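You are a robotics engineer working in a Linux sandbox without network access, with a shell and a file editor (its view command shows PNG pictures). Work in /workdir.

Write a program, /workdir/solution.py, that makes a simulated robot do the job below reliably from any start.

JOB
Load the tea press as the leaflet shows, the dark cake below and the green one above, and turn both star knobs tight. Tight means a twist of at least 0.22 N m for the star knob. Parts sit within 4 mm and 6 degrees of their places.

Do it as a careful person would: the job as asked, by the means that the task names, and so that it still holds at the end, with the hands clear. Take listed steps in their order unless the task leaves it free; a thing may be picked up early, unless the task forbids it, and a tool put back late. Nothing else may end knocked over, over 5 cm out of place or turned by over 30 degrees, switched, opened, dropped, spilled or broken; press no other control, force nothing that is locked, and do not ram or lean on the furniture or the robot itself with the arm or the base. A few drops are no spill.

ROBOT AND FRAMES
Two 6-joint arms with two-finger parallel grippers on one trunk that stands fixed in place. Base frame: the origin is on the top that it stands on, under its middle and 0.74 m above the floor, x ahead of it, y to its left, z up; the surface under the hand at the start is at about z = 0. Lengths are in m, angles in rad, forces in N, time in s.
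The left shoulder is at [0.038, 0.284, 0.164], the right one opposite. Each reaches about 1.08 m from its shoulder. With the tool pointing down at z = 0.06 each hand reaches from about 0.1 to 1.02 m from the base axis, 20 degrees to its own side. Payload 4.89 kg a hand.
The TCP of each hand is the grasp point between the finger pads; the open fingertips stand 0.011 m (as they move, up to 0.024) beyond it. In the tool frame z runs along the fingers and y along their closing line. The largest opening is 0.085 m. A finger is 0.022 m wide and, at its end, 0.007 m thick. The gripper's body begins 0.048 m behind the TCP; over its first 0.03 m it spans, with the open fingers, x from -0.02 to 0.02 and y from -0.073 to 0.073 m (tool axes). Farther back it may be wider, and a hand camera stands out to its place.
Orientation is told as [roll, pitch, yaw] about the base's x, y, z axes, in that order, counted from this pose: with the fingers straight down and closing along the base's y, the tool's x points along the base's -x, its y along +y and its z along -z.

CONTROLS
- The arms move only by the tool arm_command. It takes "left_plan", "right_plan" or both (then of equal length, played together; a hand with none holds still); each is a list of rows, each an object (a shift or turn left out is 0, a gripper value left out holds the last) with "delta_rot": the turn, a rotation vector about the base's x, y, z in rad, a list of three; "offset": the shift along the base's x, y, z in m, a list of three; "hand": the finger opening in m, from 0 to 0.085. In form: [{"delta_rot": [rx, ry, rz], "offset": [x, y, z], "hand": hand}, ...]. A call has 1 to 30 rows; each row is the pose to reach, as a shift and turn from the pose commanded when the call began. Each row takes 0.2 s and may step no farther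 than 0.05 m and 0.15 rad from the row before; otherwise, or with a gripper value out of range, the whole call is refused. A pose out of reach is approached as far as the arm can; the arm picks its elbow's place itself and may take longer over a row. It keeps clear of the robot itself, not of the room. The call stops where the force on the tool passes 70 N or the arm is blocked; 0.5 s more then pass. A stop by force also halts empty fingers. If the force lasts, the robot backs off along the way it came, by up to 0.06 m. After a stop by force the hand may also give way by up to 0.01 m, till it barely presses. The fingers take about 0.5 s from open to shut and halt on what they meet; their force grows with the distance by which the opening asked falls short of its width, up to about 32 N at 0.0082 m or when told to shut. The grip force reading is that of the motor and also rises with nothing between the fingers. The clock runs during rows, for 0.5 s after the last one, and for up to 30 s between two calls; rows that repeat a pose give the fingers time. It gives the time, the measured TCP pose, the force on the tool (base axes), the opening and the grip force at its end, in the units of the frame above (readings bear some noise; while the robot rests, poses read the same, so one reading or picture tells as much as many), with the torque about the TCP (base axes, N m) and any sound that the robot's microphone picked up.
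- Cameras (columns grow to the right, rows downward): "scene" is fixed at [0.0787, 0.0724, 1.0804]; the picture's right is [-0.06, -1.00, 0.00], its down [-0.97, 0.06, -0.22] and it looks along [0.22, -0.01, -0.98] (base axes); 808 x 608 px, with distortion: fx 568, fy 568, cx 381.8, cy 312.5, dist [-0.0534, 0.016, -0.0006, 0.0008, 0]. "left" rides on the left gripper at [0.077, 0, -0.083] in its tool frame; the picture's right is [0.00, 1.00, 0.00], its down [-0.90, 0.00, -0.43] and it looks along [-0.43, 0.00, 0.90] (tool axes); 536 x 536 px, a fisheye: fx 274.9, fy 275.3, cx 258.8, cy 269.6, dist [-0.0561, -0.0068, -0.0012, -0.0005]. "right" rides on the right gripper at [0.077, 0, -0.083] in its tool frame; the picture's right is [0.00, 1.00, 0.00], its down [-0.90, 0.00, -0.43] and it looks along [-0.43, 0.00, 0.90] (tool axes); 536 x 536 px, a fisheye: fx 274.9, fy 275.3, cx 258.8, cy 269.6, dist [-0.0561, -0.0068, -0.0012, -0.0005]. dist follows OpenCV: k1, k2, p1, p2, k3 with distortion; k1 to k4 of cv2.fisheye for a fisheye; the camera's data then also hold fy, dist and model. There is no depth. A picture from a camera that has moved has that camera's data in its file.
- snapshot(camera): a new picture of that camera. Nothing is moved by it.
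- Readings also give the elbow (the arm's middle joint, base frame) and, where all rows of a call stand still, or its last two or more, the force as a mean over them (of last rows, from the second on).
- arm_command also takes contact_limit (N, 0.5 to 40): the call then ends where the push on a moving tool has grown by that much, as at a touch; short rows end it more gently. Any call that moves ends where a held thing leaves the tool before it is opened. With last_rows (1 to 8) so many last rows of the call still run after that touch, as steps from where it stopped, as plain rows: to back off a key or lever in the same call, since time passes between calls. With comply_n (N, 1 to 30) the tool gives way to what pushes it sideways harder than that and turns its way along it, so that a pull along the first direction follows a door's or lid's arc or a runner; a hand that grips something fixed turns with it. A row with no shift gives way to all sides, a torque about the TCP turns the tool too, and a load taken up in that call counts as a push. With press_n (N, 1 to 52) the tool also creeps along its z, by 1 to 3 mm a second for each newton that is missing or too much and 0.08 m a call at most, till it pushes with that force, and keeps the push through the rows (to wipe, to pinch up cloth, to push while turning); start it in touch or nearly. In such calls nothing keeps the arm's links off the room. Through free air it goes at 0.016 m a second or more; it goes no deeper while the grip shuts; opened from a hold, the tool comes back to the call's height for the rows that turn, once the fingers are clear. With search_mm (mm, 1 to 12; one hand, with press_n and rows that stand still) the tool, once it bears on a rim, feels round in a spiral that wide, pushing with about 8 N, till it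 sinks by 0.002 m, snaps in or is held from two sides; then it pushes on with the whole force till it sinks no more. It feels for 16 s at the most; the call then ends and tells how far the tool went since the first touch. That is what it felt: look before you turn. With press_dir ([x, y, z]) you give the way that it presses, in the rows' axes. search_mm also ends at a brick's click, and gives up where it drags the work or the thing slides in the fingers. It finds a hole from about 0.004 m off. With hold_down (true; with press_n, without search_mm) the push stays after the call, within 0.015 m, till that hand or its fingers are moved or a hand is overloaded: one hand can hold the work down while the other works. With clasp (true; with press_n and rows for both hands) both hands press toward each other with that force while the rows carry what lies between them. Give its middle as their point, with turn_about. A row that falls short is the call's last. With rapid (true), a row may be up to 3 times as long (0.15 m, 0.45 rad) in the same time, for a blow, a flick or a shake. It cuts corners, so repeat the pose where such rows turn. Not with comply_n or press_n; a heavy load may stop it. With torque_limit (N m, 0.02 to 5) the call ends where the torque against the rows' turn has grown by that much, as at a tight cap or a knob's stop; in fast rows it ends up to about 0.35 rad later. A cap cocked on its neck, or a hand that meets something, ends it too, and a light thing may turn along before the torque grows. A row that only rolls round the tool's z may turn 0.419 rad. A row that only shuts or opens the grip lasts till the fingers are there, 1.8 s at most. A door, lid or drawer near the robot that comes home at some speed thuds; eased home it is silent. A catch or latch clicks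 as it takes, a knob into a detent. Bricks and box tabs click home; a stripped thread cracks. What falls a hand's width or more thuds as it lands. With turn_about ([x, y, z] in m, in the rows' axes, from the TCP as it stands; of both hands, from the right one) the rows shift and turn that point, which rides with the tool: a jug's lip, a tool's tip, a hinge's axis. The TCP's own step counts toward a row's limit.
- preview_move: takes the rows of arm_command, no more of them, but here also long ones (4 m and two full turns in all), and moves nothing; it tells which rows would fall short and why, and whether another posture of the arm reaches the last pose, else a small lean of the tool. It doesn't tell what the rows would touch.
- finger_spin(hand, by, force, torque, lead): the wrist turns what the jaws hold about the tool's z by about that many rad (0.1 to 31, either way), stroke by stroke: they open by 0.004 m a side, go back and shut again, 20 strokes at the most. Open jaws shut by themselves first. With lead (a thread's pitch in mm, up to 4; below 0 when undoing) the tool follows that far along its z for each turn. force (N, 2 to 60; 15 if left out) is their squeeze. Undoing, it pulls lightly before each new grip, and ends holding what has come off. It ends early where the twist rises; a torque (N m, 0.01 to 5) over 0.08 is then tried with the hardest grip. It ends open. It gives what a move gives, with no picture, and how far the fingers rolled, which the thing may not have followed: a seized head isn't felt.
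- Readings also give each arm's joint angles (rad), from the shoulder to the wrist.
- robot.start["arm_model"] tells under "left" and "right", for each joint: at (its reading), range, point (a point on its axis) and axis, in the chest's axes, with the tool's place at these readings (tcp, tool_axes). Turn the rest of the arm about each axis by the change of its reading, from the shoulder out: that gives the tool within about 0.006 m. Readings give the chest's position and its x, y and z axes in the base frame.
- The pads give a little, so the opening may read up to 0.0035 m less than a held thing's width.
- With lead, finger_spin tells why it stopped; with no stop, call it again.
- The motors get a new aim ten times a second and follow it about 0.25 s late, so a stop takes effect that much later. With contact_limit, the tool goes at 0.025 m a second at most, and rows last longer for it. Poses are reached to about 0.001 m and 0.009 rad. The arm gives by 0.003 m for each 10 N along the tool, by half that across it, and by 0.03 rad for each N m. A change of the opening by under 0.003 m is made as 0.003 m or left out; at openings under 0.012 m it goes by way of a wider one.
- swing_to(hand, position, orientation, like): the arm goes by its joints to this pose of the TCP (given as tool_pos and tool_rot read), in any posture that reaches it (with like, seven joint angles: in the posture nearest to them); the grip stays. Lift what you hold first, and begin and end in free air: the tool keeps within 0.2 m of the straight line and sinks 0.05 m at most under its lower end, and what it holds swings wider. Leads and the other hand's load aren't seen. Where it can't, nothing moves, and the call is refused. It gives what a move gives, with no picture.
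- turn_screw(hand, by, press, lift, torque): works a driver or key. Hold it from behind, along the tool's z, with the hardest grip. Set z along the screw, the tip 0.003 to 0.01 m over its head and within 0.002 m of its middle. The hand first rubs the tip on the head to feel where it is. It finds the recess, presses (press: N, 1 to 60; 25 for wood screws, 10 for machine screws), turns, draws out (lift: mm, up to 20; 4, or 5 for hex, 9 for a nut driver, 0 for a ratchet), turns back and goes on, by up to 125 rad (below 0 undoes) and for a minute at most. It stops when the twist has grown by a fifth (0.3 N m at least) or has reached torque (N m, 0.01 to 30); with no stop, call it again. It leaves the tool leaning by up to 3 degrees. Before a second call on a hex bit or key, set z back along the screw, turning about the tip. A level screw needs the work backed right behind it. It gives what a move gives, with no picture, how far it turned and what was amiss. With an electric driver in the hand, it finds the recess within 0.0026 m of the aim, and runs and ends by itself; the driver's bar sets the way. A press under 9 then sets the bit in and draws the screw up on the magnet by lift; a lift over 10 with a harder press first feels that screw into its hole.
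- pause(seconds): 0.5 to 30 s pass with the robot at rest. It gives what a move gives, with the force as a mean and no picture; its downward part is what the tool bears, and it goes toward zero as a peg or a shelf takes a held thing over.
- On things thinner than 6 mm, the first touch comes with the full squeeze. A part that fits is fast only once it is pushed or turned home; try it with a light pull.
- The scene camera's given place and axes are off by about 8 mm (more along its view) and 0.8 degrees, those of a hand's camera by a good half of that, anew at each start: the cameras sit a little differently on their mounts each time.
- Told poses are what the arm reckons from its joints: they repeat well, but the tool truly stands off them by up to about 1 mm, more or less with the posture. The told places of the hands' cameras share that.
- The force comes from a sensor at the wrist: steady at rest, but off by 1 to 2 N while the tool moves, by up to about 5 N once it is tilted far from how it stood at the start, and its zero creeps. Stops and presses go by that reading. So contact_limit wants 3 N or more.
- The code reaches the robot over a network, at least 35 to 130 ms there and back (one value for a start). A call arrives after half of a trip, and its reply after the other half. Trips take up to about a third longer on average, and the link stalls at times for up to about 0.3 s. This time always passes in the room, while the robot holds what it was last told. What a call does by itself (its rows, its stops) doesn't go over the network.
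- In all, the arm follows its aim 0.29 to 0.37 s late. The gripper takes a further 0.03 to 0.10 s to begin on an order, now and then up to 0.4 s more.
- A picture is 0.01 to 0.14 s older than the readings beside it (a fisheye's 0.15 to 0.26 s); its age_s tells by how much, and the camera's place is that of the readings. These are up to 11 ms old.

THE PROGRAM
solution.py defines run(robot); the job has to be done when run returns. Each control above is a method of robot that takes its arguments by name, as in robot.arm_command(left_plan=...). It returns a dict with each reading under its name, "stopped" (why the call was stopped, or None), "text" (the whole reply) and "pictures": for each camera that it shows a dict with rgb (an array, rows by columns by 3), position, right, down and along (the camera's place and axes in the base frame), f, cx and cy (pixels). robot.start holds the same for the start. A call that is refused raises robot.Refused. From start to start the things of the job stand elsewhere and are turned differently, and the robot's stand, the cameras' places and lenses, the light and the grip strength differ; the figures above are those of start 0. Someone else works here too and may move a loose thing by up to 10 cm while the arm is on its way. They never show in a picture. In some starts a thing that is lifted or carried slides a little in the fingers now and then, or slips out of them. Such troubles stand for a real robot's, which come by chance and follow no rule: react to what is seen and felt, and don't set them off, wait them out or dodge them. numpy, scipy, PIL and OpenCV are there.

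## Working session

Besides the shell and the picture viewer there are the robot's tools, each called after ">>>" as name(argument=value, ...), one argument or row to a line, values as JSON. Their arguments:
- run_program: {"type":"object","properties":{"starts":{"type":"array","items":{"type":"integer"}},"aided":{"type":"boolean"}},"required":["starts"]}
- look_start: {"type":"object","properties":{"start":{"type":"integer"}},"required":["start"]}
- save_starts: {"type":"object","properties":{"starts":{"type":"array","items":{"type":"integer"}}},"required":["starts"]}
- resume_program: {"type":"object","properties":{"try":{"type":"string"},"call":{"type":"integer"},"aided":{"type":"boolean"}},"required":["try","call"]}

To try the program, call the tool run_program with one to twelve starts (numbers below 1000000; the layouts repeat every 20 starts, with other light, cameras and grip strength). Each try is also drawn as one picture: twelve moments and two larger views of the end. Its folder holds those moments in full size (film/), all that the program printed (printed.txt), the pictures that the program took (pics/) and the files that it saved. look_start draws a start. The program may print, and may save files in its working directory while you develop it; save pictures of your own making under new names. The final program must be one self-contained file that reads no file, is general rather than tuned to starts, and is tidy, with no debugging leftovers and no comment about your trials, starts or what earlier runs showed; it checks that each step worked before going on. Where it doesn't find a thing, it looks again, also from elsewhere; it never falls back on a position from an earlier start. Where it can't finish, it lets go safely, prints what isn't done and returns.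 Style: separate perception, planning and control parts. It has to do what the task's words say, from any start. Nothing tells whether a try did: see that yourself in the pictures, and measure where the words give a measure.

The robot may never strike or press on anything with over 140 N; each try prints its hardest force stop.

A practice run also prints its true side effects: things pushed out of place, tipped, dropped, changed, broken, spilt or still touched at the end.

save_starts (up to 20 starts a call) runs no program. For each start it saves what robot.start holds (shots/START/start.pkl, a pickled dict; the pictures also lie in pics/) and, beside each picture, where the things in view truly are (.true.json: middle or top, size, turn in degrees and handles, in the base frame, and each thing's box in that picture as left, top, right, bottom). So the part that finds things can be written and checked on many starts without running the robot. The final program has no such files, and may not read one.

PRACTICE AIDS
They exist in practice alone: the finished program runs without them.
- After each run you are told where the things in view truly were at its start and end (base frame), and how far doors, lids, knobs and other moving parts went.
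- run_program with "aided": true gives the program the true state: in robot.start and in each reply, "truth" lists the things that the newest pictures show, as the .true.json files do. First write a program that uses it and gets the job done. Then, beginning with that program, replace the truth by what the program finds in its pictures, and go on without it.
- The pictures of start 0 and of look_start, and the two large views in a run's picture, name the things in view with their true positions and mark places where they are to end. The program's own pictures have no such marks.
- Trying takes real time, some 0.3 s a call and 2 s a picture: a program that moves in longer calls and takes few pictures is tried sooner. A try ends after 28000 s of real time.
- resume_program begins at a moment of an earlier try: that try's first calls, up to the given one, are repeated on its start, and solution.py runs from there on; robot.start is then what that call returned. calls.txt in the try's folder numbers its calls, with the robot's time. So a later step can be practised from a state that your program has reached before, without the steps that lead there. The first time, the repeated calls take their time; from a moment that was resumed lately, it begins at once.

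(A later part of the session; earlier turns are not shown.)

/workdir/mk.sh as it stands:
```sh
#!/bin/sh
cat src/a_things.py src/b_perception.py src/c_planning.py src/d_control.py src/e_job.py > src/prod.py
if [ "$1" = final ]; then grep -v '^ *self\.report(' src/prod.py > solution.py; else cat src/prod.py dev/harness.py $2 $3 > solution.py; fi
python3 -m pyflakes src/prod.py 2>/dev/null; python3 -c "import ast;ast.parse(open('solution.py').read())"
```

```bash
cd /workdir && cat src/d_control.py; cat dev/harness.py; cat dev/drop.py; cat dev/t21.py
```

```text
# ---------------------------------------------------------------------------
# Control
# ---------------------------------------------------------------------------

GIVE = 0.00025      # m for each N along the tool, which the readings don't show


class Arm:
    """One arm: its moves, its readings and its camera."""

    def __init__(self, robot, name):
        self.robot, self.name = robot, name
        self.swing = Swing(robot.start["arm_model"][name]["point"][0])
        self.read(robot.start)
        self.aim = self.position, self.axes
        self.held = None                # a Part, with its pose in the hand's frame
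        self.grip = None
        self.asked = self.least = FULL_OPENING      # the opening last asked for; the least while a part is held
        self.press = None               # the pose of the press as this arm reckons it
        self.correction, self.table = np.zeros(6), None
        view = View(robot.start["pictures"][name]).inside(self.position, self.axes)
        self.mount = view.position, view.axes

    def read(self, reply):
        self.position, rotation, self.force, self.torque, self.opening = (
            np.array(reply[f"{self.name}_{key}"], float)
            for key in ("tool_pos", "tool_rot", "force", "wrist_torque", "opening"))
        self.axes = Rotation.from_euler("xyz", rotation).as_matrix()
        self.pose = self.swing.unwound(pose_of(*self.position, rotation[2], rotation[1]))

    def look(self):
        picture = self.robot.snapshot(camera=self.name)["pictures"][self.name]
        fingers = hand_balls(self.opening)[:-7]
        fingers[:, :3] = to_outer(self.pose, fingers[:, :3])
        return View(picture, self.correction, self.table, fingers)

    def in_hand(self, view):
        """A view of this arm's camera, told in the hand's frame."""
        axes = view.told[1] @ self.mount[1].T
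        return view.inside(view.told[0] - axes @ self.mount[0], axes)

    def rows(self, poses):
        """Poses as shifts and turns from the one commanded; turns run on past half a circle."""
        rows, last = [], np.zeros(3)
        for pose in poses:
            turn = Rotation.from_matrix(axes_of(pose) @ self.aim[1].T).as_rotvec()
            other = turn * (1 - 2 * np.pi / max(np.linalg.norm(turn), 1e-9))
            last = min(turn, other, key=lambda option: np.linalg.norm(option - last))
            rows.append({"offset": (pose[:3] - self.aim[0]).tolist(), "delta_rot": last.tolist()})
        return rows

    def command(self, rows, **options):
        """Play rows; returns why they were stopped, or None."""
        reply = self.robot.arm_command(**{f"{self.name}_plan": rows}, **options)
        self.read(reply)
        self.asked = rows[0].get("hand", self.asked)
        position = self.aim[0] + rows[-1].get("offset", 0)
        axes = Rotation.from_rotvec(rows[-1].get("delta_rot", np.zeros(3))).as_matrix() @ self.aim[1]
        astray = (np.linalg.norm(position - self.position) > 0.008
                  or Rotation.from_matrix(axes @ self.axes.T).magnitude() > 0.08)
        own_way = reply["stopped"] or astray or "press_n" in options
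        self.aim = (self.position, self.axes) if own_way else (position, axes)
        if self.held is not None and self.opening < self.least:
            raise Failure(f"the {self.held.kind.name} slipped from the jaws")
        return reply["stopped"] or ("fell short" if astray else None)

    def aimed(self):
        """The commanded pose."""
        _, pitch, yaw = Rotation.from_matrix(self.aim[1]).as_euler("xyz")
        return self.swing.unwound(pose_of(*self.aim[0], yaw, pitch))

    def follow(self, poses, shift=ROW_SHIFT, hand=None, hold=2, **options):
        """Go through poses in straight rows; returns why it was stopped, or None."""
        steps = [self.aimed()]
        for pose in poses:
            change = pose - steps[-1]
            count = int(np.ceil(max(np.linalg.norm(change[:3]) / shift, np.linalg.norm(change[3:]) / ROW_TURN) - 1e-3))
            steps += [steps[-1] + change * (k + 1) / count for k in range(count)]
        steps = steps[1:] + steps[-1:] * max(hold, len(steps) == 1)
        for first in range(0, len(steps), 28):
            rows = self.rows(steps[first:first + 28])
            if hand is not None:
                rows[0]["hand"] = hand
            stopped = self.command(rows, **options)
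            if stopped:
                return stopped
        return None

    def move(self, *poses, **options):
        stopped = self.follow(poses, **options)
        if stopped == "fell short" and np.linalg.norm(self.position - poses[-1][:3]) < 0.03:
            stopped = self.follow(poses[-1:])
        if stopped:
            raise Failure(f"the {self.name} arm did not arrive ({stopped})")

    def settle(self, pose, **options):
        """Move to a pose nearby and take out what the arm is still off it."""
        self.move(pose, **options)
        for _ in range(2):
            turn = Rotation.from_matrix(self.axes @ self.aim[1].T).magnitude()
            if np.linalg.norm(self.position - pose[:3]) < 0.0004 and turn < 0.006:
                break
            self.aim = self.position, self.axes
            self.move(pose)

    def rise(self, height, **options):
        pose = self.aimed()
        pose[Z] = max(pose[Z], height)
        self.move(pose, hold=0, **options)

    def creep(self, goal, limit=6.0):
        """Go slowly toward a pose till something is touched; returns whether it was."""
        return self.follow([goal], shift=0.004, hold=0, contact_limit=limit) is not None

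    def lower(self, lowest, limit=6.0):
        """Go straight down till something is touched; returns whether it was."""
        goal = self.aimed()
        goal[Z] = lowest
        return self.creep(goal, limit)

    def feel_for_hole(self):
        """Press the held part lightly on the rim that it bears on, and circle till it sinks in."""
        self.command([{}] * 2, press_n=8.0, search_mm=4.0)

    def slide(self, shift, press):
        """Shift slowly along the table, pressing down on what is under the fingertips if asked."""
        rows = [{"offset": (shift * share).tolist()} for share in np.linspace(0, 1, 13)]
        self.command(rows, **({"press_n": 6.0, "press_dir": [0, 0, -1]} if press else {"contact_limit": 10.0}))

    def shut_on(self, kind):
        """Shut the jaws, less hard on a cake; returns whether they stop on such a part."""
        self.command([{"hand": kind.width - 0.006 if kind in CAKES else 0.0}])
        self.least = self.opening - 0.0035
        return -0.004 < self.opening - kind.width < 0.005

    def still_holds(self):
        """Whether the jaws, given time to shut, still stop on something."""
        self.least = -np.inf
        self.command([{}] * 3)
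        self.least = self.opening - 0.0035
        return self.opening > self.asked + 0.003

    def let_go(self, opening):
        self.held = None
        self.command([{"hand": float(min(opening, FULL_OPENING))}])

    def can_follow(self, poses, margin=0.0):
        """Whether the robot would get through these poses, and a margin round the last, without meeting itself."""
        round_last = [poses[-1] + pose_of(*margin * heading(k * np.pi / 2), 3 * margin * (k % 2)) for k in range(4)]
        rows = self.rows(list(poses) + round_last)
        rows = rows[:-5:1 + len(rows) // 25] + rows[-5:]
        return "fall short" not in self.robot.preview_move(**{f"{self.name}_plan": rows})["text"]

    def roll(self, angle, step=ROW_ROLL, lead=0.0, **options):
        """Turn about the upright through the TCP, sinking by lead for each clockwise turn."""
        count = int(np.ceil(abs(angle) / step))
        turns = angle * np.arange(1, count + 1) / count
        rows = [{"delta_rot": [0, 0, turn], "offset": [0, 0, lead * turn / (2 * np.pi)]} for turn in turns.tolist()]
        return self.command(rows, **options)

    def touch(self, place, height, margin=0.008):
        """Feel with the shut fingertips for a top within a margin of this height; returns its height."""
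        pose = self.swing.unwound(pose_of(*place, height + fingertip(0.0) + margin, self.press[YAW] - np.pi / 2))
        self.rise(OVER_PRESS)
        self.move(pose_of(*place, OVER_PRESS, pose[YAW]), hand=0.0, hold=0)
        self.move(pose, hold=1)
        if self.lower(pose[Z] - margin - 0.008, limit=4.0):
            self.command([{}] * 4, press_n=5.0)
        return self.position[Z] - fingertip(0.0) + 5.0 * GIVE


# ===================== development harness =====================
import pickle, time, traceback
np.set_printoptions(precision=4, suppress=True, linewidth=250)
_LOG = open('log.txt', 'w'); _REC = []; _S = {'clock': 0, 'truth': None, 'n': 0, 'tag': ''}
def _log(*a):
    print(f"[{_S['n']} {_S['clock']:.0f}]", *[round(float(x), 4) if isinstance(x, (float, np.floating)) else x for x in a], file=_LOG, flush=True)
def _short(T): return [(t['name'], tuple(t['centre']), t['yaw'], t['tilt']) for t in T or []]
class _Spy:
    def __init__(s, r): s.r = r; s.start = r.start; s.Refused = r.Refused; s.known = {}
    def __getattr__(s, name):
        f = getattr(s.r, name)
        def call(**kw):
            _S['n'] += 1
            if _S['clock'] > _S.get('cap', 1500): raise RuntimeError('time cap')
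            try: o = f(**kw)
            except s.r.Refused as e: _log('REFUSED', name, e); raise
            _S['clock'] = o.get('clock', _S['clock'])
            if o.get('truth'): _S['truth'] = o['truth']
            if name == 'preview_move':
                if 'fall short' in o['text']: _log('preview', o['text'][:160].replace('\n', ' '))
            elif o.get('stopped') and 'as much as was asked' not in o['stopped']: _log('STOP', o['stopped'][:200])
            for l in o['text'].split('\n'):
                if any(w in l for w in ('sound', 'heard', 'thud', 'crack', 'click')): _log('SOUND', l[:200])
            if name == 'arm_command': _S['last'] = {k: v for k, v in o.items() if k not in ('pictures', 'text', 'truth')}
            _REC.append((_S['n'], name, _S['clock'], _short(o.get('truth')), {k: o.get(k) for k in ('left_tool_pos', 'right_tool_pos', 'left_opening', 'right_opening')}))
            return o
        return call
_PICS = []
_look = Arm.look
def _look2(self):
    v = _look(self)
    import inspect
    who = [f.function for f in inspect.stack()[1:5] if f.function not in ('wrapped', '<listcomp>', '<genexpr>')]
    pic = dict(v.lens); pic['rgb'] = cv2.imencode('.png', np.ascontiguousarray(pic['rgb']))[1]
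    _PICS.append(dict(n=_S['n'], who=who, side=self.name, pic=pic, corr=self.correction, table=self.table, truth=_S['truth'], pose=self.pose, axes=self.axes, opening=self.opening,
                      held=None if self.held is None else (self.held.kind.name, self.held.pose), press=self.press, mount=self.mount, tag=_S['tag']))
    return v
Arm.look = _look2
def _true(job):
    T = [t for t in _S['truth'] or [] if t['name'] == _S['tag']]
    a = job.arm
    if a.held is None or not T: return ''
    t = min(T, key=lambda t: np.linalg.norm(t['centre'] - a.position))
    return f"| true-believed {((t['centre'] - a.position) @ a.axes - to_outer(a.held.pose, a.held.kind.height / 2 * UP[None])[0]).round(4) * 1e3} tilt {t['tilt']}"
Job.report = lambda self, *a: _log(*a, _true(self))
def _trace(cls, name, before=None, after=None):
    f = getattr(cls, name)
    def wrapped(self, *a, **k):
        if before: before(self, *a)
        r = f(self, *a, **k)
        if after: after(self, r, *a)
        return r
    setattr(cls, name, wrapped)
def _parts(job):
    out = []
    for p in job.room.parts:
        d = min([gap(t['centre'], p.pose) for t in _S['truth'] or [] if t['name'] == p.kind.name] + [9])
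        out.append(f"{p.kind.name.split()[-1 if 'tea' not in p.kind.name else 0]}({p.pose[0]:.3f},{p.pose[1]:.3f}) t{p.trust:.2f} e{d*1e3:.0f}")
    return ' | '.join(out)
def _tag(job, t): _S['tag'] = t; _log('==', t)
_trace(Job, 'survey', after=lambda j, r: _log('survey', [a.press[[0, 1, 3]] for a in j.arms], 'leaflet', j.room.leaflet, 'wall', j.room.wall - j.room.press[0], '\n     ', _parts(j)))
_trace(Job, 'load', before=lambda j, l: _tag(j, l.kind.name))
_trace(Job, 'start_knob', before=lambda j, s: _tag(j, 'star knob'))
_trace(Job, 'examine', before=lambda j, k, p: _log('EXAMINE', k.name, p[:2]), after=lambda j, r, k, p: _log('NOTE examined', r and f"{r.middle.round(3)} tilt {np.degrees(r.pose[PITCH]):.0f} t{r.trust:.2f}", [(t['centre'], t['tilt']) for t in _S['truth'] or [] if t['name'] == k.name and (r is None or gap(t['centre'], r.middle) < 0.05)]))
_trace(Job, 'sweep', before=lambda j, p: len(p) == 1 and _log('SWEEP', j.arm.name))
_trace(Job, 'set_aside', before=lambda j, *a: _log('SET ASIDE', np.degrees(j.arm.held.pose[3:5])), after=lambda j, r: _log('NOTE aside', j.arm.name, j.lost_at, j.arm.pose[3:5]))
_trace(Job, 'shove', before=lambda j, p: _log('NOTE DRAG', p.middle), after=lambda j, r, p: _log('NOTE dragged', j.arm.pose[:5]))
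_trace(Job, 'reach', after=lambda j, r, *a: _log('reach', j.arm.name, r if r is None else r[:5]))
_trace(Job, 'close_on', after=lambda j, r, p, g: _log('close', r, p.middle, round(p.trust, 2), 'lean', g[PITCH], j.arm.opening, '' if p.upright else 'NOTE odd'))
_find = Hunt.find
def _find2(self, area, hints=()):
    t0 = time.time(); p = _find(self, area, hints)
    T = [t for t in _S['truth'] or [] if t['name'] == self.kind.name]
    t = p and min(T, key=lambda t: gap(t['centre'], p.middle), default=None)
    _HUNTS.append(dict(n=_S['n'], kind=self.kind.name, area=area, hints=hints, solids=[tuple(s) for s in self.distance.keywords['solids']], leaflet=self.distance.func.__self__.leaflet, count=len(self.views), truth=T))
    c = p and to_outer(p.pose, self.kind.height / 2 * UP[None])[0]
    _log('NOTE HUNT', p and f"{c.round(3)} tilt {np.degrees(p.pose[PITCH]):.0f} t{p.trust:.2f}", t and f"| err {((c - t['centre']) * 1e3).round(0)} true tilt {t['tilt']}", f'{time.time() - t0:.0f}s')
    return p
Hunt.find = _find2; _HUNTS = []
_run = run
def run(robot):
    _S['truth'] = robot.start.get('truth')
    t = time.time()
    try: _run(_Spy(robot))
    except Exception: _log(traceback.format_exc()); print(traceback.format_exc()[-400:])
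    import resource; _log('end', time.time() - t, 'MB', resource.getrusage(0).ru_maxrss // 1024)
    pickle.dump(dict(pics=_PICS, rec=_REC, hunts=_HUNTS), open('out.pkl', 'wb'))
# deliberate drops, for practice only
Job.tighten = lambda self: None
_S['cap'] = 950
_D = dict(armed=False, done=set(), rng=None, p={'star knob': 0.8, 'pressure cap': 0.8, 'yoke bar': 0.6})
def _drop(arm, rows):
    held, asked, arm.held = arm.held, arm.asked, None
    _command(arm, rows + [dict(rows[-1], hand=min(0.085, held.kind.width + 0.02))] if rows else [{'hand': min(0.085, held.kind.width + 0.02)}])
    _log('NOTE DROP', held.kind.name, 'at', to_inner(arm.press, arm.position).round(3), 'lean', arm.pose[PITCH])
    arm.held = held
    _command(arm, [{'hand': asked}])
_bring = Job.bring
def _bring2(self, place, entry, yaws):
    if _D['rng'] is None: _D['rng'] = np.random.default_rng(int(self.robot.start['left_tool_pos'][0] * 1e4) + 2)
    rng, arm = _D['rng'], self.arm
    key = (arm.held.kind.name, round(entry, 3), len(self.knobs))
    armed = key not in _D['done'] and rng.random() < _D['p'].get(arm.held.kind.name, 0.3)
    _D['done'].add(key)
    if armed and arm.held.kind is not BAR and rng.random() < (0.7 if arm.held.kind.sided else 0.35):
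        lean = rng.choice([-1.2, 1.2, 1.4])
        for yaw in rng.uniform(-3, 3, 12):
            pose = arm.swing.unwound(pose_of(*arm.pose[:2], 0.14, yaw, lean))
            route = self.route(arm, pose, 0.14)
            if arm.swing.reaches(pose) and self.room.clearance(arm.swing, pose[None], self.balls(arm), self.room.solids())[0] > 0.03 and arm.can_follow(route):
                arm.move(*route); _drop(arm, [])
    _D['armed'] = armed
    return _bring(self, place, entry, yaws)
Job.bring = _bring2
_command = Arm.command
def _command2(self, rows, **o):
    if _D['armed'] and self.held is not None and len(rows) > 4:
        _D['armed'] = False
        n = len(rows) - 2
        k = int(_D['rng'].integers(max(0, n - 5), n) if _D['rng'].random() < 0.8 else _D['rng'].integers(0, n))
        _drop(self, rows[:k + 1])
    return _command(self, rows, **o)
Arm.command = _command2
exec(open('/workdir/dev/lib.py').read())
np.set_printoptions(precision=3)
sw=[Swing((0.06,0.42)),Swing((0.06,-0.42))]; room=Room(sw); room.press=pose_of(0.33,0,0,1.57); room.leaflet=pose_of(0.52,0.1)
for place in ((0.237,-0.53),(0.3,0.1),(0.06,0.03),(0.15,-0.35),(0.6,-0.5),(0.48,0.1),(0,0.25)):
    for s in sw:
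        t=time.time(); R=[plan_views(room,s,np.array(place),turn) for turn in (-1.8,0,1.8)]
        print(place,int(s.side),[(len(r),to_outer(r[0],CAMERA[None])[0,:2].round(2).tolist(),round(r[0][3],1)) if len(r) else 0 for r in R],'%.1fs'%(time.time()-t))
s=sw[0]; r=plan_route(room,s,s.parked(),s.unwound(pose_of(0.3,0.3,0.12,0)),hand_balls(0.085),0.09); print(np.array(r)[::3,:4])
print(list(plan_escapes(room,s,pose_of(0.2,0.2,0.03,0,0.5),hand_balls(0.06)))[:3])
```

```bash
cd /workdir && sed -n 1,290p src/e_job.py
```

```text
# ---------------------------------------------------------------------------
# The job
# ---------------------------------------------------------------------------

TRUSTED, FOUND = 0.5, 0.45      # the least trust in a part that stands upright, and in one that was hunted
TIGHT = 0.35                    # N m: the twist that each knob has to stand, with a margin on 0.22
ATTEMPTS, TAKES = 6, 8          # for each step, and for each taking within it


class Job:
    """The steps of the job, each of which checks its own result."""

    def __init__(self, robot):
        self.robot = robot
        self.arms = [Arm(robot, "left"), Arm(robot, "right")]
        self.room = Room([arm.swing for arm in self.arms])
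        self.lost_at = None             # where the part that is wanted next was last seen or felt
        self.troubled = False           # whether the present step has gone wrong before
        self.offset = np.zeros(2)       # of the top of the stack from the press's axis
        self.knobs = {}                 # the knob on each rod

    # -- Getting about

    def balls(self, arm):
        balls = hand_balls(max(arm.opening, 0.06))
        return balls if arm.held is None else np.vstack([balls, part_balls(arm.held)])

    def route(self, arm, goal, floor):
        if self.room.leaflet is None:
            floor = OVER_ALL
        return plan_route(self.room, arm.swing, arm.aimed(), goal, self.balls(arm), floor)

    def travel(self, goal, floor=0.12, **options):
        self.arm.move(*self.route(self.arm, goal, floor), **options)

    def park(self, arm):
        parked = arm.swing.parked()
        if gap(arm.pose, parked) > 0.05:
            arm.move(*self.route(arm, parked, OVER_ALL), hold=0)

    def use(self, arm):
        """Make this the working arm."""
        for other in self.arms:
            if other is not arm:
                self.park(other)
        self.arm = arm

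    # -- Looking

    def look_from(self, pose):
        """A view from this pose of the working hand, or None if it can't get there."""
        arm = self.arm
        pose = arm.swing.unwound(pose)
        clearance = self.room.clearance(arm.swing, pose[None], hand_balls(FULL_OPENING), self.room.solids())[0]
        route = self.route(arm, pose, min(pose[Z], OVER_PRESS))
        if not (arm.swing.reaches(pose) and clearance > 0.01 and arm.can_follow(route)):
            return None
        arm.move(*route, hand=FULL_OPENING)
        return arm.look()

    def sweep(self, places):
        """Views from poses given for the left hand and mirrored for the right."""
        side = self.arm.swing.side
        return list(filter(None, (self.look_from(pose_of(x, side * y, z, side * yaw)) for x, y, z, yaw in places)))

    def survey(self):
        """Find the press, the leaflet and the parts, and calibrate both hands' cameras."""
        room = self.room
        pictures = self.robot.start["pictures"]
        wide = [View(pictures[arm.name]) for arm in self.arms]
        taken = []
        for arm in self.arms:
            self.use(arm)
            views = self.sweep([(0.42, 0.3, OVER_ALL, 0.0), (0.4, 0.03, OVER_ALL, 0.0), (0.2, 0.12, OVER_ALL, -1.57)])
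            if room.press is None:
                room.press = find_press(views)
            if room.press is None:
                views += self.sweep([(0.28, y, OVER_ALL, 0.0) for y in (0.25, 0.0, -0.25)])
                room.press = find_press(views + [View(pictures["scene"])])
            if room.press is None:
                raise Failure("the press was not found")
            wide += views
            room.leaflet, room.wall = find_leaflet(wide), find_table_end(wide) + 0.02
            self.calibrate_camera()
            arm.table = np.median([view.table for view in views], 0)
            for view in views:
                view.correct(arm.correction)
            taken += views
        room.leaflet = find_leaflet(wide)
        for view in taken:
            self.note(view)

    def calibrate_camera(self):
        """Look at the empty press from afar, then from close by, and fit the camera's mounting to it."""
        arm, room = self.arm, self.room

        def views_from(places):
            return list(filter(None, (self.look_from(pose_of(*room.press[:2]) + pose_of(*place)) for place in places)))

        views = []
        for low, high, turn in ((0.19, 0.29, 0.0), (0.22, 0.33, 0.5)):
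            views += views_from([(0.03, 0, high, turn), (0.03, -0.06, low, turn), (0.03, 0.06, low, turn),
                                 (0, 0, low, turn - 1.4), (0, 0, low, turn + 1.4)])
            if len(views) >= 4:
                arm.press, arm.correction, error = calibrate(views, room.press, arm.correction)
                if error < 0.5:
                    break
        else:
            raise Failure(f"the {arm.name} camera could not be calibrated on the press")
        room.press = arm.press
        yaws = wrap(room.press[YAW] + np.pi / 4, np.pi / 2) + np.arange(-2, 3) * np.pi / 2
        yaws = sorted(yaws, key=lambda yaw: abs(yaw - arm.swing.bearing(room.press)))[:3]
        views += views_from([(0, 0, 0.075, yaw) for yaw in sorted(yaws, reverse=True)])
        arm.press, arm.correction, error = calibrate(views, room.press, arm.correction)
        self.report("calibrated", len(views), arm.press[:2] - room.press[:2], arm.correction, error)

    def note(self, view, area=WORK_AREA, expected=None):
        """Bring the list of loose parts up to date with a view; less is asked of one that is expected."""
        room = self.room

        def in_view(part):
            sight = part.pose[:3] - view.position
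            rim = to_outer(part.pose, part.kind.edges[:, :3])
            return (np.hypot(*sight[:2]) < min(-0.9 * sight[2], 0.15) and view.shows(rim).all()
                    and not room.hides(view.position, part, view.fingers + (0, 0, 0, 0.01)))

        def trusted(part):
            foreseen = expected is not None and part.kind is expected.kind and gap(part.pose, expected.pose) < 0.015
            least = 0.6 * TRUSTED if foreseen else max(TRUSTED, room.mistrust(part))
            return part.trust > least and not room.hides(view.position, part, view.fingers)

        room.note([part for part in find_parts(view, area) if trusted(part)], in_view)

    def views_round(self, place):
        """Views of a place from three sides, by the first hand that can take them."""
        for arm in sorted(self.arms, key=lambda arm: (arm.swing.polar(place)[0] > 0.8, arm is not self.arm)):
            turns = sorted((-1.8, 0.0, 1.8), reverse=bool(arm.pose[YAW] > arm.swing.bearing(place)))
            plans = [plan_views(self.room, arm.swing, place, turn) for turn in turns]
            if all(len(poses) for poses in plans):
                self.use(arm)
                views = [view for poses in plans for view in islice(filter(None, map(self.look_from, poses)), 1)]
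                if len(views) > 1:
                    return views
        return []

    def hunt(self, views, kind, known):
        """A search in these views for a part that is not among the known ones."""
        solids = self.room.robot + self.room.fixed() + [solid_of(part) for part in known]
        twins = [ball for part in (*known, *self.knobs.values()) if part.kind is kind for ball in part_balls(part)]
        return Hunt(views, kind, partial(self.room.distance, solids=solids), twins)

    def identify(self, kind, views, place, known):
        """The part of a kind, other than the known ones, that the views show round a place; or None."""
        room = self.room
        for view in views:
            self.note(view)
        fresh = [part for part in room.parts if part.kind is kind
                 and all(old.kind is not kind or gap(old.pose, part.pose) > 0.02 for old in known)]
        part = next((part for part in fresh if stands_in(views, part)), None)
        if part is None:
            hints = [part.middle for part in fresh[:2]]
            if gap(place, room.press) < 0.1:
                hints.append(np.r_[room.press[:2], max(solid.top for solid in room.stack()) + kind.waist])
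            part = self.hunt(views, kind, known).find(area_round(place, 0.25), hints)
        if kind is CAP and part is not None and part.flat:
            return part.laid_flat(cap_overturned(views, part))
        return part

    def examine(self, kind, place):
        """Look for a part that has been near a place and may lie in any way; returns it or None."""
        known, found = list(self.room.parts), None
        for _ in range(3):
            views = self.views_round(place)
            part = self.identify(kind, views, place, known) if views else None
            if part is None or part.trust < 0.7 * FOUND:
                break
            found = part
            if gap(part.middle, place) < 0.08 or (part.upright and not kind.sided):
                break
            place = part.middle
        if found is None or found.trust < FOUND:
            return None
        self.room.note([found], lambda old: False)
        return found if found in self.room.parts else None

    def search(self, kind):
        """The part of a kind to take next: one that was lost, else one that is known, else any on the table."""
        room = self.room
        part = self.lost_at is not None and self.examine(kind, self.lost_at)
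        self.lost_at = None
        if part or room.likeliest(kind):
            return part or room.likeliest(kind)
        places = [(0.2, 0.0, 0.24, -1.57), (0.17, -0.2, 0.24, -1.57), (0.36, 0.12, 0.24, 0.0), (0.42, 0.36, 0.24, 0.0),
                  (0.58, 0.45, OVER_ALL, 0.0), (0.58, 0.1, OVER_ALL, 0.0), (0.25, 0.15, 0.24, 2.5)]
        views = []
        for arm in sorted(self.arms, key=lambda arm: arm is not self.arm):
            self.use(arm)
            for view in (view for place in places for view in self.sweep([place])):
                views.append(view)
                self.note(view)
                if room.likeliest(kind):
                    return room.likeliest(kind)
        for place in self.hunt(views, kind, room.parts).places(WORK_AREA, 4):
            part = self.examine(kind, place) or room.likeliest(kind)
            if part:
                return part
        raise Failure(f"no {kind.name} was found")

    def lose(self, part):
        """No longer rely on where a part was seen."""
        self.room.parts = [other for other in self.room.parts if other is not part]
        self.lost_at = part.middle

    # -- Taking a part

    def reach(self, plan, opening):
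        """Bring a hand near the best pose that a plan offers for either arm; returns that pose or None."""
        ways = [(cost - 0.8 * (arm is self.arm), pose, arm) for arm in self.arms for cost, pose in plan(arm)]
        for margin, (_, pose, arm) in product((0.02, 0.0), sorted(ways, key=lambda way: way[0])[:25]):
            self.use(arm)
            route = self.route(arm, backed(pose, LOOK_RISE), 0.09)
            if arm.can_follow(route + [pose], margin):
                arm.move(*route, hand=opening)
                return pose
        return None

    def take(self, kind):
        """Find a part of this kind, stand it upright if need be, grasp it and lift it."""
        misses = 0
        for _ in range(TAKES):
            part = self.search(kind)
            grasp = None
            if misses < 2 or part.upright:
                grasp = self.reach(lambda arm: plan_grasps(self.room, arm.swing, part, arm.pose), wide_of(kind))
            if grasp is None:
                misses = 0
                self.shove(part)
                continue
            if part.upright:
                part, grasp = self.confirm(part, grasp)
            if part is None:
                continue
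            if not self.close_on(part, grasp):
                misses += 1
            elif part.upright and not grasp[PITCH]:
                return
            else:
                self.set_aside()
        raise Failure(f"the {kind.name} could not be taken")

    def confirm(self, part, grasp):
        """Look at a part from just above; returns it and its grasp as they now are, unless it has moved."""
        arm, room, kind = self.arm, self.room, part.kind
        self.note(arm.look(), area_round(part.pose, 0.2), part)
        seen = min((other for other in room.parts if other.kind is kind and other is not part),
                   key=lambda other: gap(other.pose, part.pose), default=None)
        if seen is None or gap(seen.pose, part.pose) > 0.12:
            self.lose(part)
            room.doubt(part)
            return None, None
        room.parts = [other for other in room.parts if other is not part]
        period = {BAR: np.pi, KNOB: np.pi / 6}.get(kind)
        grasp = grasp_pose(seen, grasp[YAW] + (wrap(seen.pose[YAW] - part.pose[YAW], period) if period else 0.0),
                           grasp[PITCH])
        if (gap(seen.pose, part.pose) > 0.015 or not arm.swing.reaches(grasp)
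                or approach_clearance(room, arm.swing, seen, grasp, wide_of(kind)) < LEAST_GAP):
            return None, None
        return seen, grasp

    def close_on(self, part, grasp):
        """Come down on a part, shut the jaws and lift it; returns whether the hand has it."""
        arm, kind = self.arm, part.kind
        arm.settle(backed(grasp, 0.03 if part.upright else 0.06), shift=0.02)
        if not arm.creep(grasp, limit=8.0) and arm.shut_on(kind):
            if part.upright and not grasp[PITCH]:
                arm.held = self.sight_in_hand(part)
            else:
                arm.held = Part(kind, pose_within(arm.pose, part.pose))
        if arm.held is None:
            self.lose(part)
            arm.let_go(wide_of(kind))
            arm.move(backed(grasp, LOOK_RISE), hold=0)
            return False
        self.room.parts.remove(part)
        arm.move(backed(grasp + pose_of(z=LIFT / 3), LIFT * 2 / 3), hold=0)
        return True
```

```bash
cd /workdir && sed -n 290,570p src/e_job.py
```

```text
    def sight_in_hand(self, part):
        """Look at the upright part that the jaws have shut on; returns it in the hand's frame, if it is there."""
        arm, kind = self.arm, part.kind
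        spin = part.pose[YAW] - arm.pose[YAW] if kind is KNOB else 0.0
        expected = pose_of(*to_inner(arm.pose, part.pose[:3]) * (1, 0, 1), spin=spin)
        view = arm.in_hand(arm.look())
        seen = fit_grasped_part(view, kind, expected)
        shift = seen.pose[X] - expected[X]
        self.report("grasped", shift, seen.trust)
        if abs(shift) > 0.004:
            return None
        arm.grip = Grip(view, seen)
        return Part(kind, expected + pose_of(shift / 2))

    def check_grip(self):
        """Look how the part now sits in the jaws, and allow for it."""
        arm = self.arm
        slide = arm.grip.slide(arm.in_hand(arm.look()))
        self.report("slide", slide[:3], slide[4:])
        arm.held.pose[Z] += slide[Z]
        if abs(slide[X]) > 0.0015 or abs(slide[PITCH]) > 0.06:
            raise Failure(f"the {arm.held.kind.name} turned in the jaws")

    def set_aside(self):
        """Set the held part down on a free spot of the table, as upright as the hand can."""
        arm, held = self.arm, self.arm.held
        for pose in plan_putting_aside(self.room, arm.swing, held, arm.pose):
            route = self.route(arm, pose + pose_of(z=0.025), 0.08)
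            if arm.can_follow(route + [pose], 0.02):
                break
        else:
            raise Failure(f"there is no place to set the {held.kind.name} down")
        arm.move(*route)
        arm.lower(pose[Z] - 0.012)
        self.lost_at = to_outer(arm.pose, held.middle[None])[0]
        arm.let_go(wide_of(held.kind))
        arm.move(backed(arm.aimed() + pose_of(z=0.005), LOOK_RISE), hold=0)

    def shove(self, part):
        """Push over a part that the jaws can't get round, or draw it into the open."""
        spot, shift = plan_shove(self.room, part)
        start = self.reach(lambda arm: plan_touches(self.room, arm.swing, part, spot, shift), 0.0)
        self.lose(part)
        if start is None:
            self.room.doubt(part)
            raise Failure(f"the {part.kind.name} is out of reach")
        arm = self.arm
        arm.move(backed(start, 0.015), shift=0.02)
        if not arm.creep(start, limit=4.0) and not part.on_edge:
            arm.lower(start[Z] - 0.008, limit=4.0)
        arm.slide(shift, press=not part.on_edge and part.kind is not RING)
        arm.move(backed(arm.aimed(), LOOK_RISE), hold=0)
        if gap(part.middle, self.room.press) < 0.03:
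            raise Failure(f"the {part.kind.name} lay askew in the press")

    # -- Putting things right

    def persist(self, step):
        """Do a step; where it goes wrong, free the hand and do it again."""
        for attempt in range(ATTEMPTS):
            self.troubled = attempt > 0
            try:
                if self.troubled:
                    self.free_hand()
                return step()
            except (Failure, self.robot.Refused) as trouble:
                self.report("TROUBLE", trouble, self.arm.pose)
                last = str(trouble)
        raise Failure(last)

    def free_hand(self):
        """Set down what the hand still holds, or note where it was lost."""
        arm = self.arm
        if arm.held is not None and not arm.still_holds():
            self.lost_at, arm.held = arm.pose, None
        elif arm.held is None and arm.opening > 0.01:
            arm.let_go(arm.opening + 0.012)
        escapes = plan_escapes(self.room, arm.swing, arm.aimed(), self.balls(arm))
        for pose in islice((pose for pose in escapes if arm.can_follow([pose])), 1):
            if gap(pose, arm.aimed()) > 0.01:
                arm.move(pose, hold=0)
        if arm.held is not None:
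            self.set_aside()

    # -- Loading the press

    def bring(self, place, entry, yaws):
        """Carry the held part over a place; returns the hand's pose with its foot just above entry."""
        arm = self.arm
        yaw = plan_setting(self.room, arm.swing, arm.held, np.r_[place, entry - 0.01], yaws, arm.pose)
        self.travel(arm.swing.unwound(hand_pose_for(arm.held, np.r_[place, entry + 0.02], yaw)), floor=0.08)
        self.check_grip()
        pose = arm.swing.unwound(hand_pose_for(arm.held, np.r_[place, entry + 0.006], yaw))
        arm.settle(pose)
        return pose

    def sight_on_press(self, kind, pose):
        """Look at the press from above; returns the part of this kind that stands at a pose, or None."""
        arm = self.arm
        self.travel(arm.swing.unwound(pose_of(*pose[:2], OVER_PRESS, arm.pose[YAW])), OVER_PRESS, hand=wide_of(kind))
        part = fit_part(arm.look(), kind, pose, 0.004)
        self.report("seated", part.pose[:2] - pose[:2], part.trust)
        return part if part.trust > TRUSTED and (kind in CAKES or gap(part.pose, pose) < 0.004) else None

    def fell_into_place(self, layer):
        """The part of a layer, if after a mishap it looks and feels as if it sits in its place."""
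        arm, kind = self.arm, layer.kind
        if not (self.troubled and self.sight_on_press(kind, arm.press + pose_of(z=layer.seat))):
            return None
        rim = 0.024 * heading(arm.press[YAW] + np.pi / 2) * (kind is RING)
        top = arm.touch(arm.press[:2] + rim, layer.seat + kind.height, margin=0.025)
        self.report("NOTE felt top", top - layer.seat - kind.height)
        if abs(top - layer.seat - kind.height) > 0.002:
            return None
        return self.sight_on_press(kind, arm.press + pose_of(z=layer.seat))

    def load(self, layer):
        """Put the next part of the leaflet into the press."""
        part = self.fell_into_place(layer)
        if part is None:
            self.take(layer.kind)
            self.insert(layer)
            part = self.sight_on_press(layer.kind, self.arm.press + pose_of(z=layer.seat))
        if part is None:
            self.lost_at = self.room.press
            raise Failure(f"the {layer.kind.name} is not in its place")
        if layer.kind not in CAKES:
            self.offset = part.pose[:2] - self.arm.press[:2]
        self.room.fitted.append(part)
        self.lost_at = None

    def insert(self, layer):
        """Lower the held part into its place and let it go."""
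        arm, kind = self.arm, layer.kind

        def home():
            """The hand's height when the part is seated, or when the fingers round a cake meet the ring."""
            return layer.entry + fingertip(kind.width) if kind in CAKES else layer.seat - arm.held.pose[Z]

        place = arm.press[:2] + (0 if kind is BAR else self.offset / 2)
        yaws = arm.press[YAW] + np.arange(0, 2 * np.pi - 0.01, np.pi if kind is BAR else np.pi / 12)
        above = self.bring(place, layer.entry, yaws)
        arm.lower(home() - 0.005)
        self.report("lower", kind.name, arm.position[Z] - home(), arm.force)
        if arm.position[Z] > home() + 0.0025:
            self.check_grip()
        if arm.position[Z] > home() + 0.0025:
            arm.feel_for_hole()
            self.report("NOTE felt", arm.position - above[:3], arm.position[Z] - home(), arm.force)
            arm.lower(home() - 0.005)
            self.report("NOTE lower", kind.name, arm.position[Z] - home(), arm.force)
        if arm.position[Z] > home() + 0.0025:
            arm.rise(above[Z] + 0.015)
            raise Failure(f"the {kind.name} did not go in")
        arm.let_go(kind.width + 0.012)
        arm.rise(OVER_PRESS, hand=wide_of(kind))

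    # -- The knobs

    def start_knob(self, side):
        """Set a knob on a rod and turn it till the thread holds it."""
        place = self.room.rod(side, self.arm.press)
        knob = self.troubled and self.sight_on_press(KNOB, pose_of(*place, ROD_TOP - 0.001))
        if knob:
            self.grip_knob(side, knob.pose[Z], WRIST_TURN - 0.05)
            self.arm.held = Part(KNOB, pose_of(z=-KNOB.tip - fingertip(KNOB.width)))
        else:
            self.take(KNOB)
            place = self.room.rod(side, self.arm.press)
            above = self.bring(place, ROD_TOP, [self.arm.swing.bearing(place) + WRIST_TURN - 0.05])
            self.arm.lower(above[Z] - 0.012, limit=4.0)
        arm, self.lost_at = self.arm, None
        foot = arm.axes @ arm.held.pose[:3]
        self.report("knob touch", arm.position[Z] + foot[Z], arm.force)
        arm.roll(-5.0, 0.3, press_n=4.0, torque_limit=0.3, turn_about=[foot[X], foot[Y], 0.0])
        height = arm.position[Z]
        self.report("first", height + foot[Z], arm.force)
        arm.command([{"offset": [0, 0, 0.003]}] * 3)
        self.report("pull", arm.position[Z] - height, arm.force)
        if arm.position[Z] - height > 0.0015:
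            arm.rise(OVER_PRESS)
            raise Failure("the thread did not take the star knob")
        arm.command([{"offset": [0, 0, -0.003]}])
        self.knobs[side] = Part(KNOB, pose_of(*place, height + foot[Z]))
        self.room.fitted.append(self.knobs[side])
        arm.let_go(KNOB.width + 0.012)

    def grip_knob(self, side, foot, turn):
        """Grip the knob on a rod, with the wrist turned this far from its middle."""
        arm = self.arm
        place = self.room.rod(side, arm.press)
        pose = pose_of(*place, foot + KNOB.tip + fingertip(KNOB.width), arm.swing.bearing(place) + turn)
        if gap(arm.pose, pose) > 0.01 or arm.opening < KNOB.width:
            arm.rise(OVER_PRESS)
            self.travel(pose_of(*place, OVER_PRESS, pose[YAW]), OVER_PRESS, hand=KNOB.width + 0.012, hold=0)
        elif abs(pose[YAW] - arm.pose[YAW]) > ROW_TURN:
            arm.roll(pose[YAW] - arm.aimed()[YAW])
        arm.settle(pose)
        if not arm.shut_on(KNOB):
            raise Failure("a knob is not on its rod")

    def run_down(self, side, foot):
        """Turn a knob, stroke by stroke, till its foot is down at this height or it resists."""
        arm, knob = self.arm, self.knobs[side]
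        while knob.pose[Z] - foot > 0.00005:
            angle = min((knob.pose[Z] - foot) * 2 * np.pi / THREAD_PITCH, 2 * WRIST_TURN - 0.2)
            self.grip_knob(side, knob.pose[Z], angle / 2)
            before = arm.pose[YAW]
            stopped = arm.roll(-angle, lead=THREAD_PITCH, torque_limit=0.2)
            knob.pose[Z] -= (before - arm.pose[YAW]) * THREAD_PITCH / (2 * np.pi)
            self.report("stroke", side, angle, stopped, knob.pose[Z], arm.force, arm.torque[Z])
            arm.let_go(KNOB.width + 0.012)
            if stopped:
                return

    def nip(self, side, most):
        """Turn a knob in small steps by an angle at most; returns the angle and the twist reached."""
        arm, knob = self.arm, self.knobs[side]
        self.grip_knob(side, knob.pose[Z], most / 2)
        turned, twist = 0.0, 0.0
        while turned < most and twist < TIGHT:
            step = 0.06 if twist < 0.12 else 0.03
            arm.roll(-step, lead=THREAD_PITCH)
            turned, twist = turned + step, arm.torque[Z]
            self.report("nip", side, turned, twist)
        knob.pose[Z] -= turned * THREAD_PITCH / (2 * np.pi)
        arm.let_go(KNOB.width + 0.012)
        return turned, twist

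    def tighten(self):
        """Bring both knobs down level with each other, then tighten them in turns."""
        arm, room = self.arm, self.room
        for side in (-1, 1):
            self.run_down(side, BAR_TOP + 0.002)
        seat = arm.touch(arm.press[:2], BAR_TOP)
        if abs(seat - BAR_TOP) > 0.004:
            raise Failure("the yoke bar does not rest on the cap")
        for side, knob in self.knobs.items():
            self.report("touch", seat, knob.pose[Z])
            knob.pose[Z] = arm.touch(room.rod(side, arm.press), knob.pose[Z] + KNOB.height) - KNOB.height
            self.report("touch", seat, knob.pose[Z])
        for side in (1, -1):
            self.run_down(side, seat)
        firm = 0
        for count in range(20):
            turned, twist = self.nip(1 if count % 2 else -1, 0.5)
            firm = firm + 1 if twist >= TIGHT and turned < 0.25 else 0
            if firm == 2:
                return
        raise Failure("the knobs did not come tight")

    def withdraw(self):
        """Leave the hand empty and clear of everything."""
        self.free_hand()
        self.arm.rise(OVER_ALL)


def run(robot):
    job = Job(robot)
    steps = [("finding the press and its parts", job.survey)]
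    steps += [(f"putting in the {layer.kind.name}", partial(job.load, layer)) for layer in LAYERS]
    steps += [("setting a star knob on its rod", partial(job.start_knob, side)) for side in (-1, 1)]
    steps += [("tightening the knobs", job.tighten)]
    try:
        while steps:
            job.persist(steps[0][1])
            del steps[0]
    except Failure as trouble:
        print(f"Stopped because {trouble}.  Not done:", "; ".join(name for name, _ in steps))
    try:
        job.persist(job.withdraw)
    except Failure as trouble:
        print(f"The hand could not be withdrawn because {trouble}.")
```

```bash
cd /workdir && ./mk.sh dev && cat dev/lib.py | head -50 && python3 dev/t21.py && ls runs/023_start48/pics | tail -20; free -m; nproc
```

```text
import pickle,json,time,sys,glob,re
exec(''.join(open(f'/workdir/src/{n}.py').read() for n in ('a_things','b_perception','c_planning','d_control','e_job')))
np.set_printoptions(precision=1,suppress=True,linewidth=200)
KIND={k.name:k for k in KINDS}
def load(run): return pickle.load(open(f'{run}/out.pkl','rb'))
def view_of(p):
    pic=dict(p['pic']); pic['rgb']=cv2.imdecode(pic['rgb'],cv2.IMREAD_COLOR)
    f=hand_balls(p['opening'])[:-7]; f[:,:3]=to_outer(p['pose'],f[:,:3])
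    return View(pic,p['corr'],p['table'],f)
def hand_view(p):
    v=view_of(p); axes=v.told[1]@p['mount'][1].T
    return v.inside(v.told[0]-axes@p['mount'][0],axes)
def draw(v,p,h=80,k=2,c=None,gain=1.3):
    if c is None: c=v.project(to_outer(p.pose,np.array([[0,0,p.kind.height/2]])))[0].astype(int).clip(h,535-h)
    im=cv2.resize(v.rgb[c[1]-h:c[1]+h,c[0]-h:c[0]+h,::-1]*gain,None,fx=k,fy=k,interpolation=cv2.INTER_CUBIC).clip(0,255).astype(np.uint8)
    if p is not None:
      for u in v.project(to_outer(p.pose,visible_edges(v,p.kind.edges,p.pose)[:,:3])): cv2.circle(im,tuple(np.round((u-c+h+.5)*k-.5).astype(int).tolist()),1,(255,0,255),-1)
    return im
def sheet(ims,n=4,name='dev/a.png'):
    ims=list(ims)
    while len(ims)%n: ims.append(ims[0]*0)
    cv2.imwrite('/workdir/'+name,np.vstack([np.hstack(ims[i:i+n]) for i in range(0,len(ims),n)]))
def label(im,t):
    cv2.putText(im,t,(3,14),0,0.45,(0,0,0),3); cv2.putText(im,t,(3,14),0,0.45,(255,255,255),1); return im
def true_in_hand(p,name):
    T=[t for t in p['truth'] or [] if t['name']==name]
    if not T: return None
    t=min(T,key=lambda t:np.linalg.norm(np.array(t['centre'])-p['pose'][:3]))
    return (np.array(t['centre'])-p['pose'][:3])@p['axes'], t['tilt']
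def fitted(press,top): return [Part(l.kind,press+pose_of(z=l.seat)) for l in LAYERS if l.seat+l.kind.height<top+0.003]
(0.237, -0.53) 1 [(10, [0.3, -0.46], np.float64(-3.8)), (10, [0.2, -0.43], np.float64(0.3)), (10, [0.17, -0.45], np.float64(0.6))] 0.1s
(0.237, -0.53) -1 [(10, [0.33, -0.51], np.float64(-2.3)), (10, [0.25, -0.5], np.float64(-1.3)), (10, [0.16, -0.59], np.float64(-0.2))] 0.1s
(0.3, 0.1) 1 [(10, [0.36, 0.15], np.float64(-2.4)), (10, [0.24, 0.14], np.float64(-0.6)), (10, [0.27, 0.03], np.float64(1.2))] 0.2s
(0.3, 0.1) -1 [(10, [0.25, 0.16], np.float64(-0.9)), (10, [0.25, 0.04], np.float64(0.9)), (10, [0.37, 0.07], np.float64(2.7))] 0.2s
(0.06, 0.03) 1 [(10, [0.15, 0.05], np.float64(-2.2)), (10, [0.03, 0.1], np.float64(-0.4)), (10, [-0.04, 0.07], np.float64(0.6))] 0.1s
(0.06, 0.03) -1 [(10, [0.03, 0.07], np.float64(-0.5)), (10, [0.08, 0.04], np.float64(1.3)), (10, [0.14, 0.06], np.float64(3.1))] 0.1s
(0.15, -0.35) 1 [(10, [0.23, -0.31], np.float64(-3.1)), (10, [0.12, -0.27], np.float64(-0.5)), (10, [0.12, -0.35], np.float64(0.5))] 0.1s
(0.15, -0.35) -1 [(10, [0.24, -0.32], np.float64(-0.4)), (10, [0.13, -0.24], np.float64(0.7)), (10, [0.22, -0.33], np.float64(0.9))] 0.1s
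(0.6, -0.5) 1 [(2, [0.55, -0.37], np.float64(-3.5)), (2, [0.47, -0.42], np.float64(1.4)), (2, [0.49, -0.42], np.float64(1.7))] 0.1s
(0.6, -0.5) -1 [(10, [0.65, -0.44], np.float64(-2.2)), (10, [0.53, -0.47], np.float64(-0.4)), (10, [0.59, -0.58], np.float64(1.4))] 0.1s
(0.48, 0.1) 1 [(10, [0.52, 0.16], np.float64(-2.2)), (10, [0.41, 0.13], np.float64(-0.4)), (10, [0.47, 0.02], np.float64(1.4))] 0.2s
(0.48, 0.1) -1 [(10, [0.45, 0.17], np.float64(-1.1)), (10, [0.42, 0.05], np.float64(0.7)), (10, [0.54, 0.05], np.float64(2.5))] 0.2s
(0, 0.25) 1 [(10, [0.03, 0.19], np.float64(-2.9)), (10, [-0.08, 0.24], np.float64(-1.1)), (10, [-0.05, 0.19], np.float64(-0.8))] 0.1s
(0, 0.25) -1 [(10, [-0.07, 0.28], np.float64(-0.3)), (10, [-0.01, 0.17], np.float64(1.5)), (10, [0.08, 0.26], np.float64(3.3))] 0.1s
[[-0.335  0.755  0.4    2.7  ]
 [-0.251  0.813  0.4    2.516]
 [-0.16   0.851  0.4    2.332]
 [-0.066  0.869  0.4    2.148]
 [ 0.026  0.868  0.4    1.964]
 [ 0.113  0.849  0.4    1.78 ]
 [ 0.191  0.815  0.4    1.595]
 [ 0.257  0.766  0.4    1.411]
 [ 0.31   0.708  0.4    1.227]
 [ 0.349  0.643  0.4    1.043]
 [ 0.372  0.574  0.372  0.859]
 [ 0.379  0.506  0.288  0.675]
 [ 0.373  0.44   0.204  0.491]
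 [ 0.354  0.38   0.12   0.307]
 [ 0.324  0.329  0.09   0.123]
 [ 0.3    0.3    0.12   0.   ]]
[array([0.2  , 0.2  , 0.215, 0.   , 0.5  , 0.   ]), array([0.25 , 0.2  , 0.215, 0.   , 0.5  , 0.   ]), array([0.235, 0.235, 0.215, 0.   , 0.5  , 0.   ])]
411_left.json
411_left.png
415_left.json
415_left.png
418_left.json
418_left.png
421_left.json
421_left.png
424_left.json
424_left.png
427_left.json
427_left.png
430_left.json
430_left.png
433_left.json
433_left.png
437_left.json
437_left.png
440_left.json
440_left.png
               total        used        free      shared  buff/cache   available
Mem:            3984         381        3499          13         334        3603
Swap:              0           0           0
2
```

```bash
cd /workdir && ls runs/023_start48/pics | grep png | tr '\n' ' '; echo; grep -n "" runs/023_start48/log.txt | sed -n 15,50p | cut -c1-220; cat runs/023_start48/pics/154_*.json 2>/dev/null | head -50
```

```text
000_left.png 000_right.png 000_scene.png 007_left.png 010_left.png 014_left.png 017_left.png 021_left.png 024_left.png 028_left.png 032_left.png 035_left.png 039_left.png 042_left.png 052_right.png 056_right.png 059_right.png 063_right.png 066_right.png 069_right.png 073_right.png 077_right.png 080_right.png 084_right.png 087_right.png 091_right.png 098_right.png 106_right.png 109_right.png 113_right.png 116_right.png 120_right.png 125_right.png 128_right.png 136_right.png 139_right.png 143_right.png 154_right.png 157_right.png 161_right.png 164_right.png 169_right.png 176_right.png 179_right.png 183_right.png 186_right.png 190_right.png 193_right.png 196_right.png 199_right.png 203_right.png 206_right.png 215_left.png 218_left.png 221_left.png 224_left.png 228_left.png 231_left.png 234_left.png 237_left.png 241_left.png 244_left.png 247_left.png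 250_left.png 254_left.png 257_left.png 260_left.png 263_left.png 267_left.png 270_left.png 274_left.png 277_left.png 281_left.png 284_left.png 287_left.png 290_left.png 293_left.png 301_right.png 305_right.png 308_right.png 311_right.png 314_right.png 317_right.png 321_right.png 324_right.png 327_right.png 330_right.png 333_right.png 336_right.png 340_right.png 343_right.png 346_right.png 349_right.png 352_right.png 355_right.png 360_right.png 363_right.png 366_right.png 369_right.png 372_right.png 375_right.png 378_right.png 386_left.png 389_left.png 393_left.png 396_left.png 399_left.png 402_left.png 405_left.png 408_left.png 411_left.png 415_left.png 418_left.png 421_left.png 424_left.png 427_left.png 430_left.png 433_left.png 437_left.png 440_left.png 
15:[88 139] EXAMINE mould ring [ 0.3401 -0.0444]
16:[97 150] NOTE examined [ 0.277 -0.038  0.015] tilt 0 t0.93 [([0.277, -0.038, 0.015], 0)]
17:[99 156] reach right [ 0.277  -0.038   0.0298  3.2274  0.    ]
18:[104 163] grasped -0.0005 0.875 
19:[105 164] close True [ 0.2772 -0.0377  0.015 ] 0.92 lean 0.0 0.058 
20:[107 167] slide [0.     0.     0.0006] [0. 0.] | true-believed [0.5 0.  0. ] tilt 0
21:[110 172] lower mould ring 0.0007 [ 0.   0.3 -1. ] | true-believed [ 0.4  0.2 -0.7] tilt 0
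22:[114 176] seated [ 0.0004 -0.0002] 0.9138 
23:[114 176] == dark tea cake
24:[114 176] SWEEP right
25:[119 183] reach right [0.3633 0.1183 0.0281 0.7876 0.    ]
26:[127 193] close False [0.3619 0.1175 0.0085] 0.94 lean 0.0 0.0624 
27:[127 193] EXAMINE dark tea cake [0.3619 0.1175]
28:[136 206] NOTE HUNT [0.413 0.118 0.008] tilt 0 t0.87 | err [-1.  0. -0.] true tilt 0 2s
29:[136 206] NOTE examined [0.413 0.118 0.008] tilt 0 t0.87 [([0.414, 0.118, 0.009], 0)]
30:[138 214] reach right [0.4133 0.1184 0.0281 2.3742 0.    ]
31:[143 220] grasped -0.0003 0.7083 
32:[144 221] close True [0.4133 0.1177 0.0085] 0.83 lean 0.0 0.0468 
33:[145 224] SOUND heard: thud
34:[145 224] NOTE DROP dark tea cake at [ 0.027 -0.01   0.214] lean 0.0
35:[146 225] TROUBLE the dark tea cake slipped from the jaws [ 0.3746 -0.0228  0.2145  2.353   0.      0.    ] | true-believed [ -13.7   28.1 -147.9] tilt 90
36:[148 226] == dark tea cake
37:[150 228] seated [-0.0043  0.0002] 0.4818 
38:[150 228] EXAMINE dark tea cake [ 0.3746 -0.0228]
39:[159 238] NOTE HUNT [ 0.364 -0.05   0.056] tilt 3 t0.34 | err [-0.  3.  9.] true tilt 90 2s
40:[159 238] NOTE examined None [([0.364, -0.053, 0.047], 90)]
41:[159 238] SWEEP right
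42:[162 248] SWEEP right
43:[165 252] SWEEP right
44:[168 257] SWEEP right
45:[171 261] SWEEP right
46:[174 264] SWEEP right
47:[177 269] SWEEP right
48:[179 283] SWEEP left
49:[184 297] SWEEP left
50:[187 301] SWEEP left
{"position": [0.3169, 0.1807, 0.2967], "right": [0.8198, 0.5728, -0.0024], "down": [0.517, -0.738, 0.4336], "along": [0.2466, -0.3568, -0.9011], "f": 274.9, "cx": 258.8, "cy": 269.6, "fy": 275.3, "dist": [-0.0561, -0.0068, -0.0012, -0.0005], "model": "fisheye", "age_s": 0.186}
```

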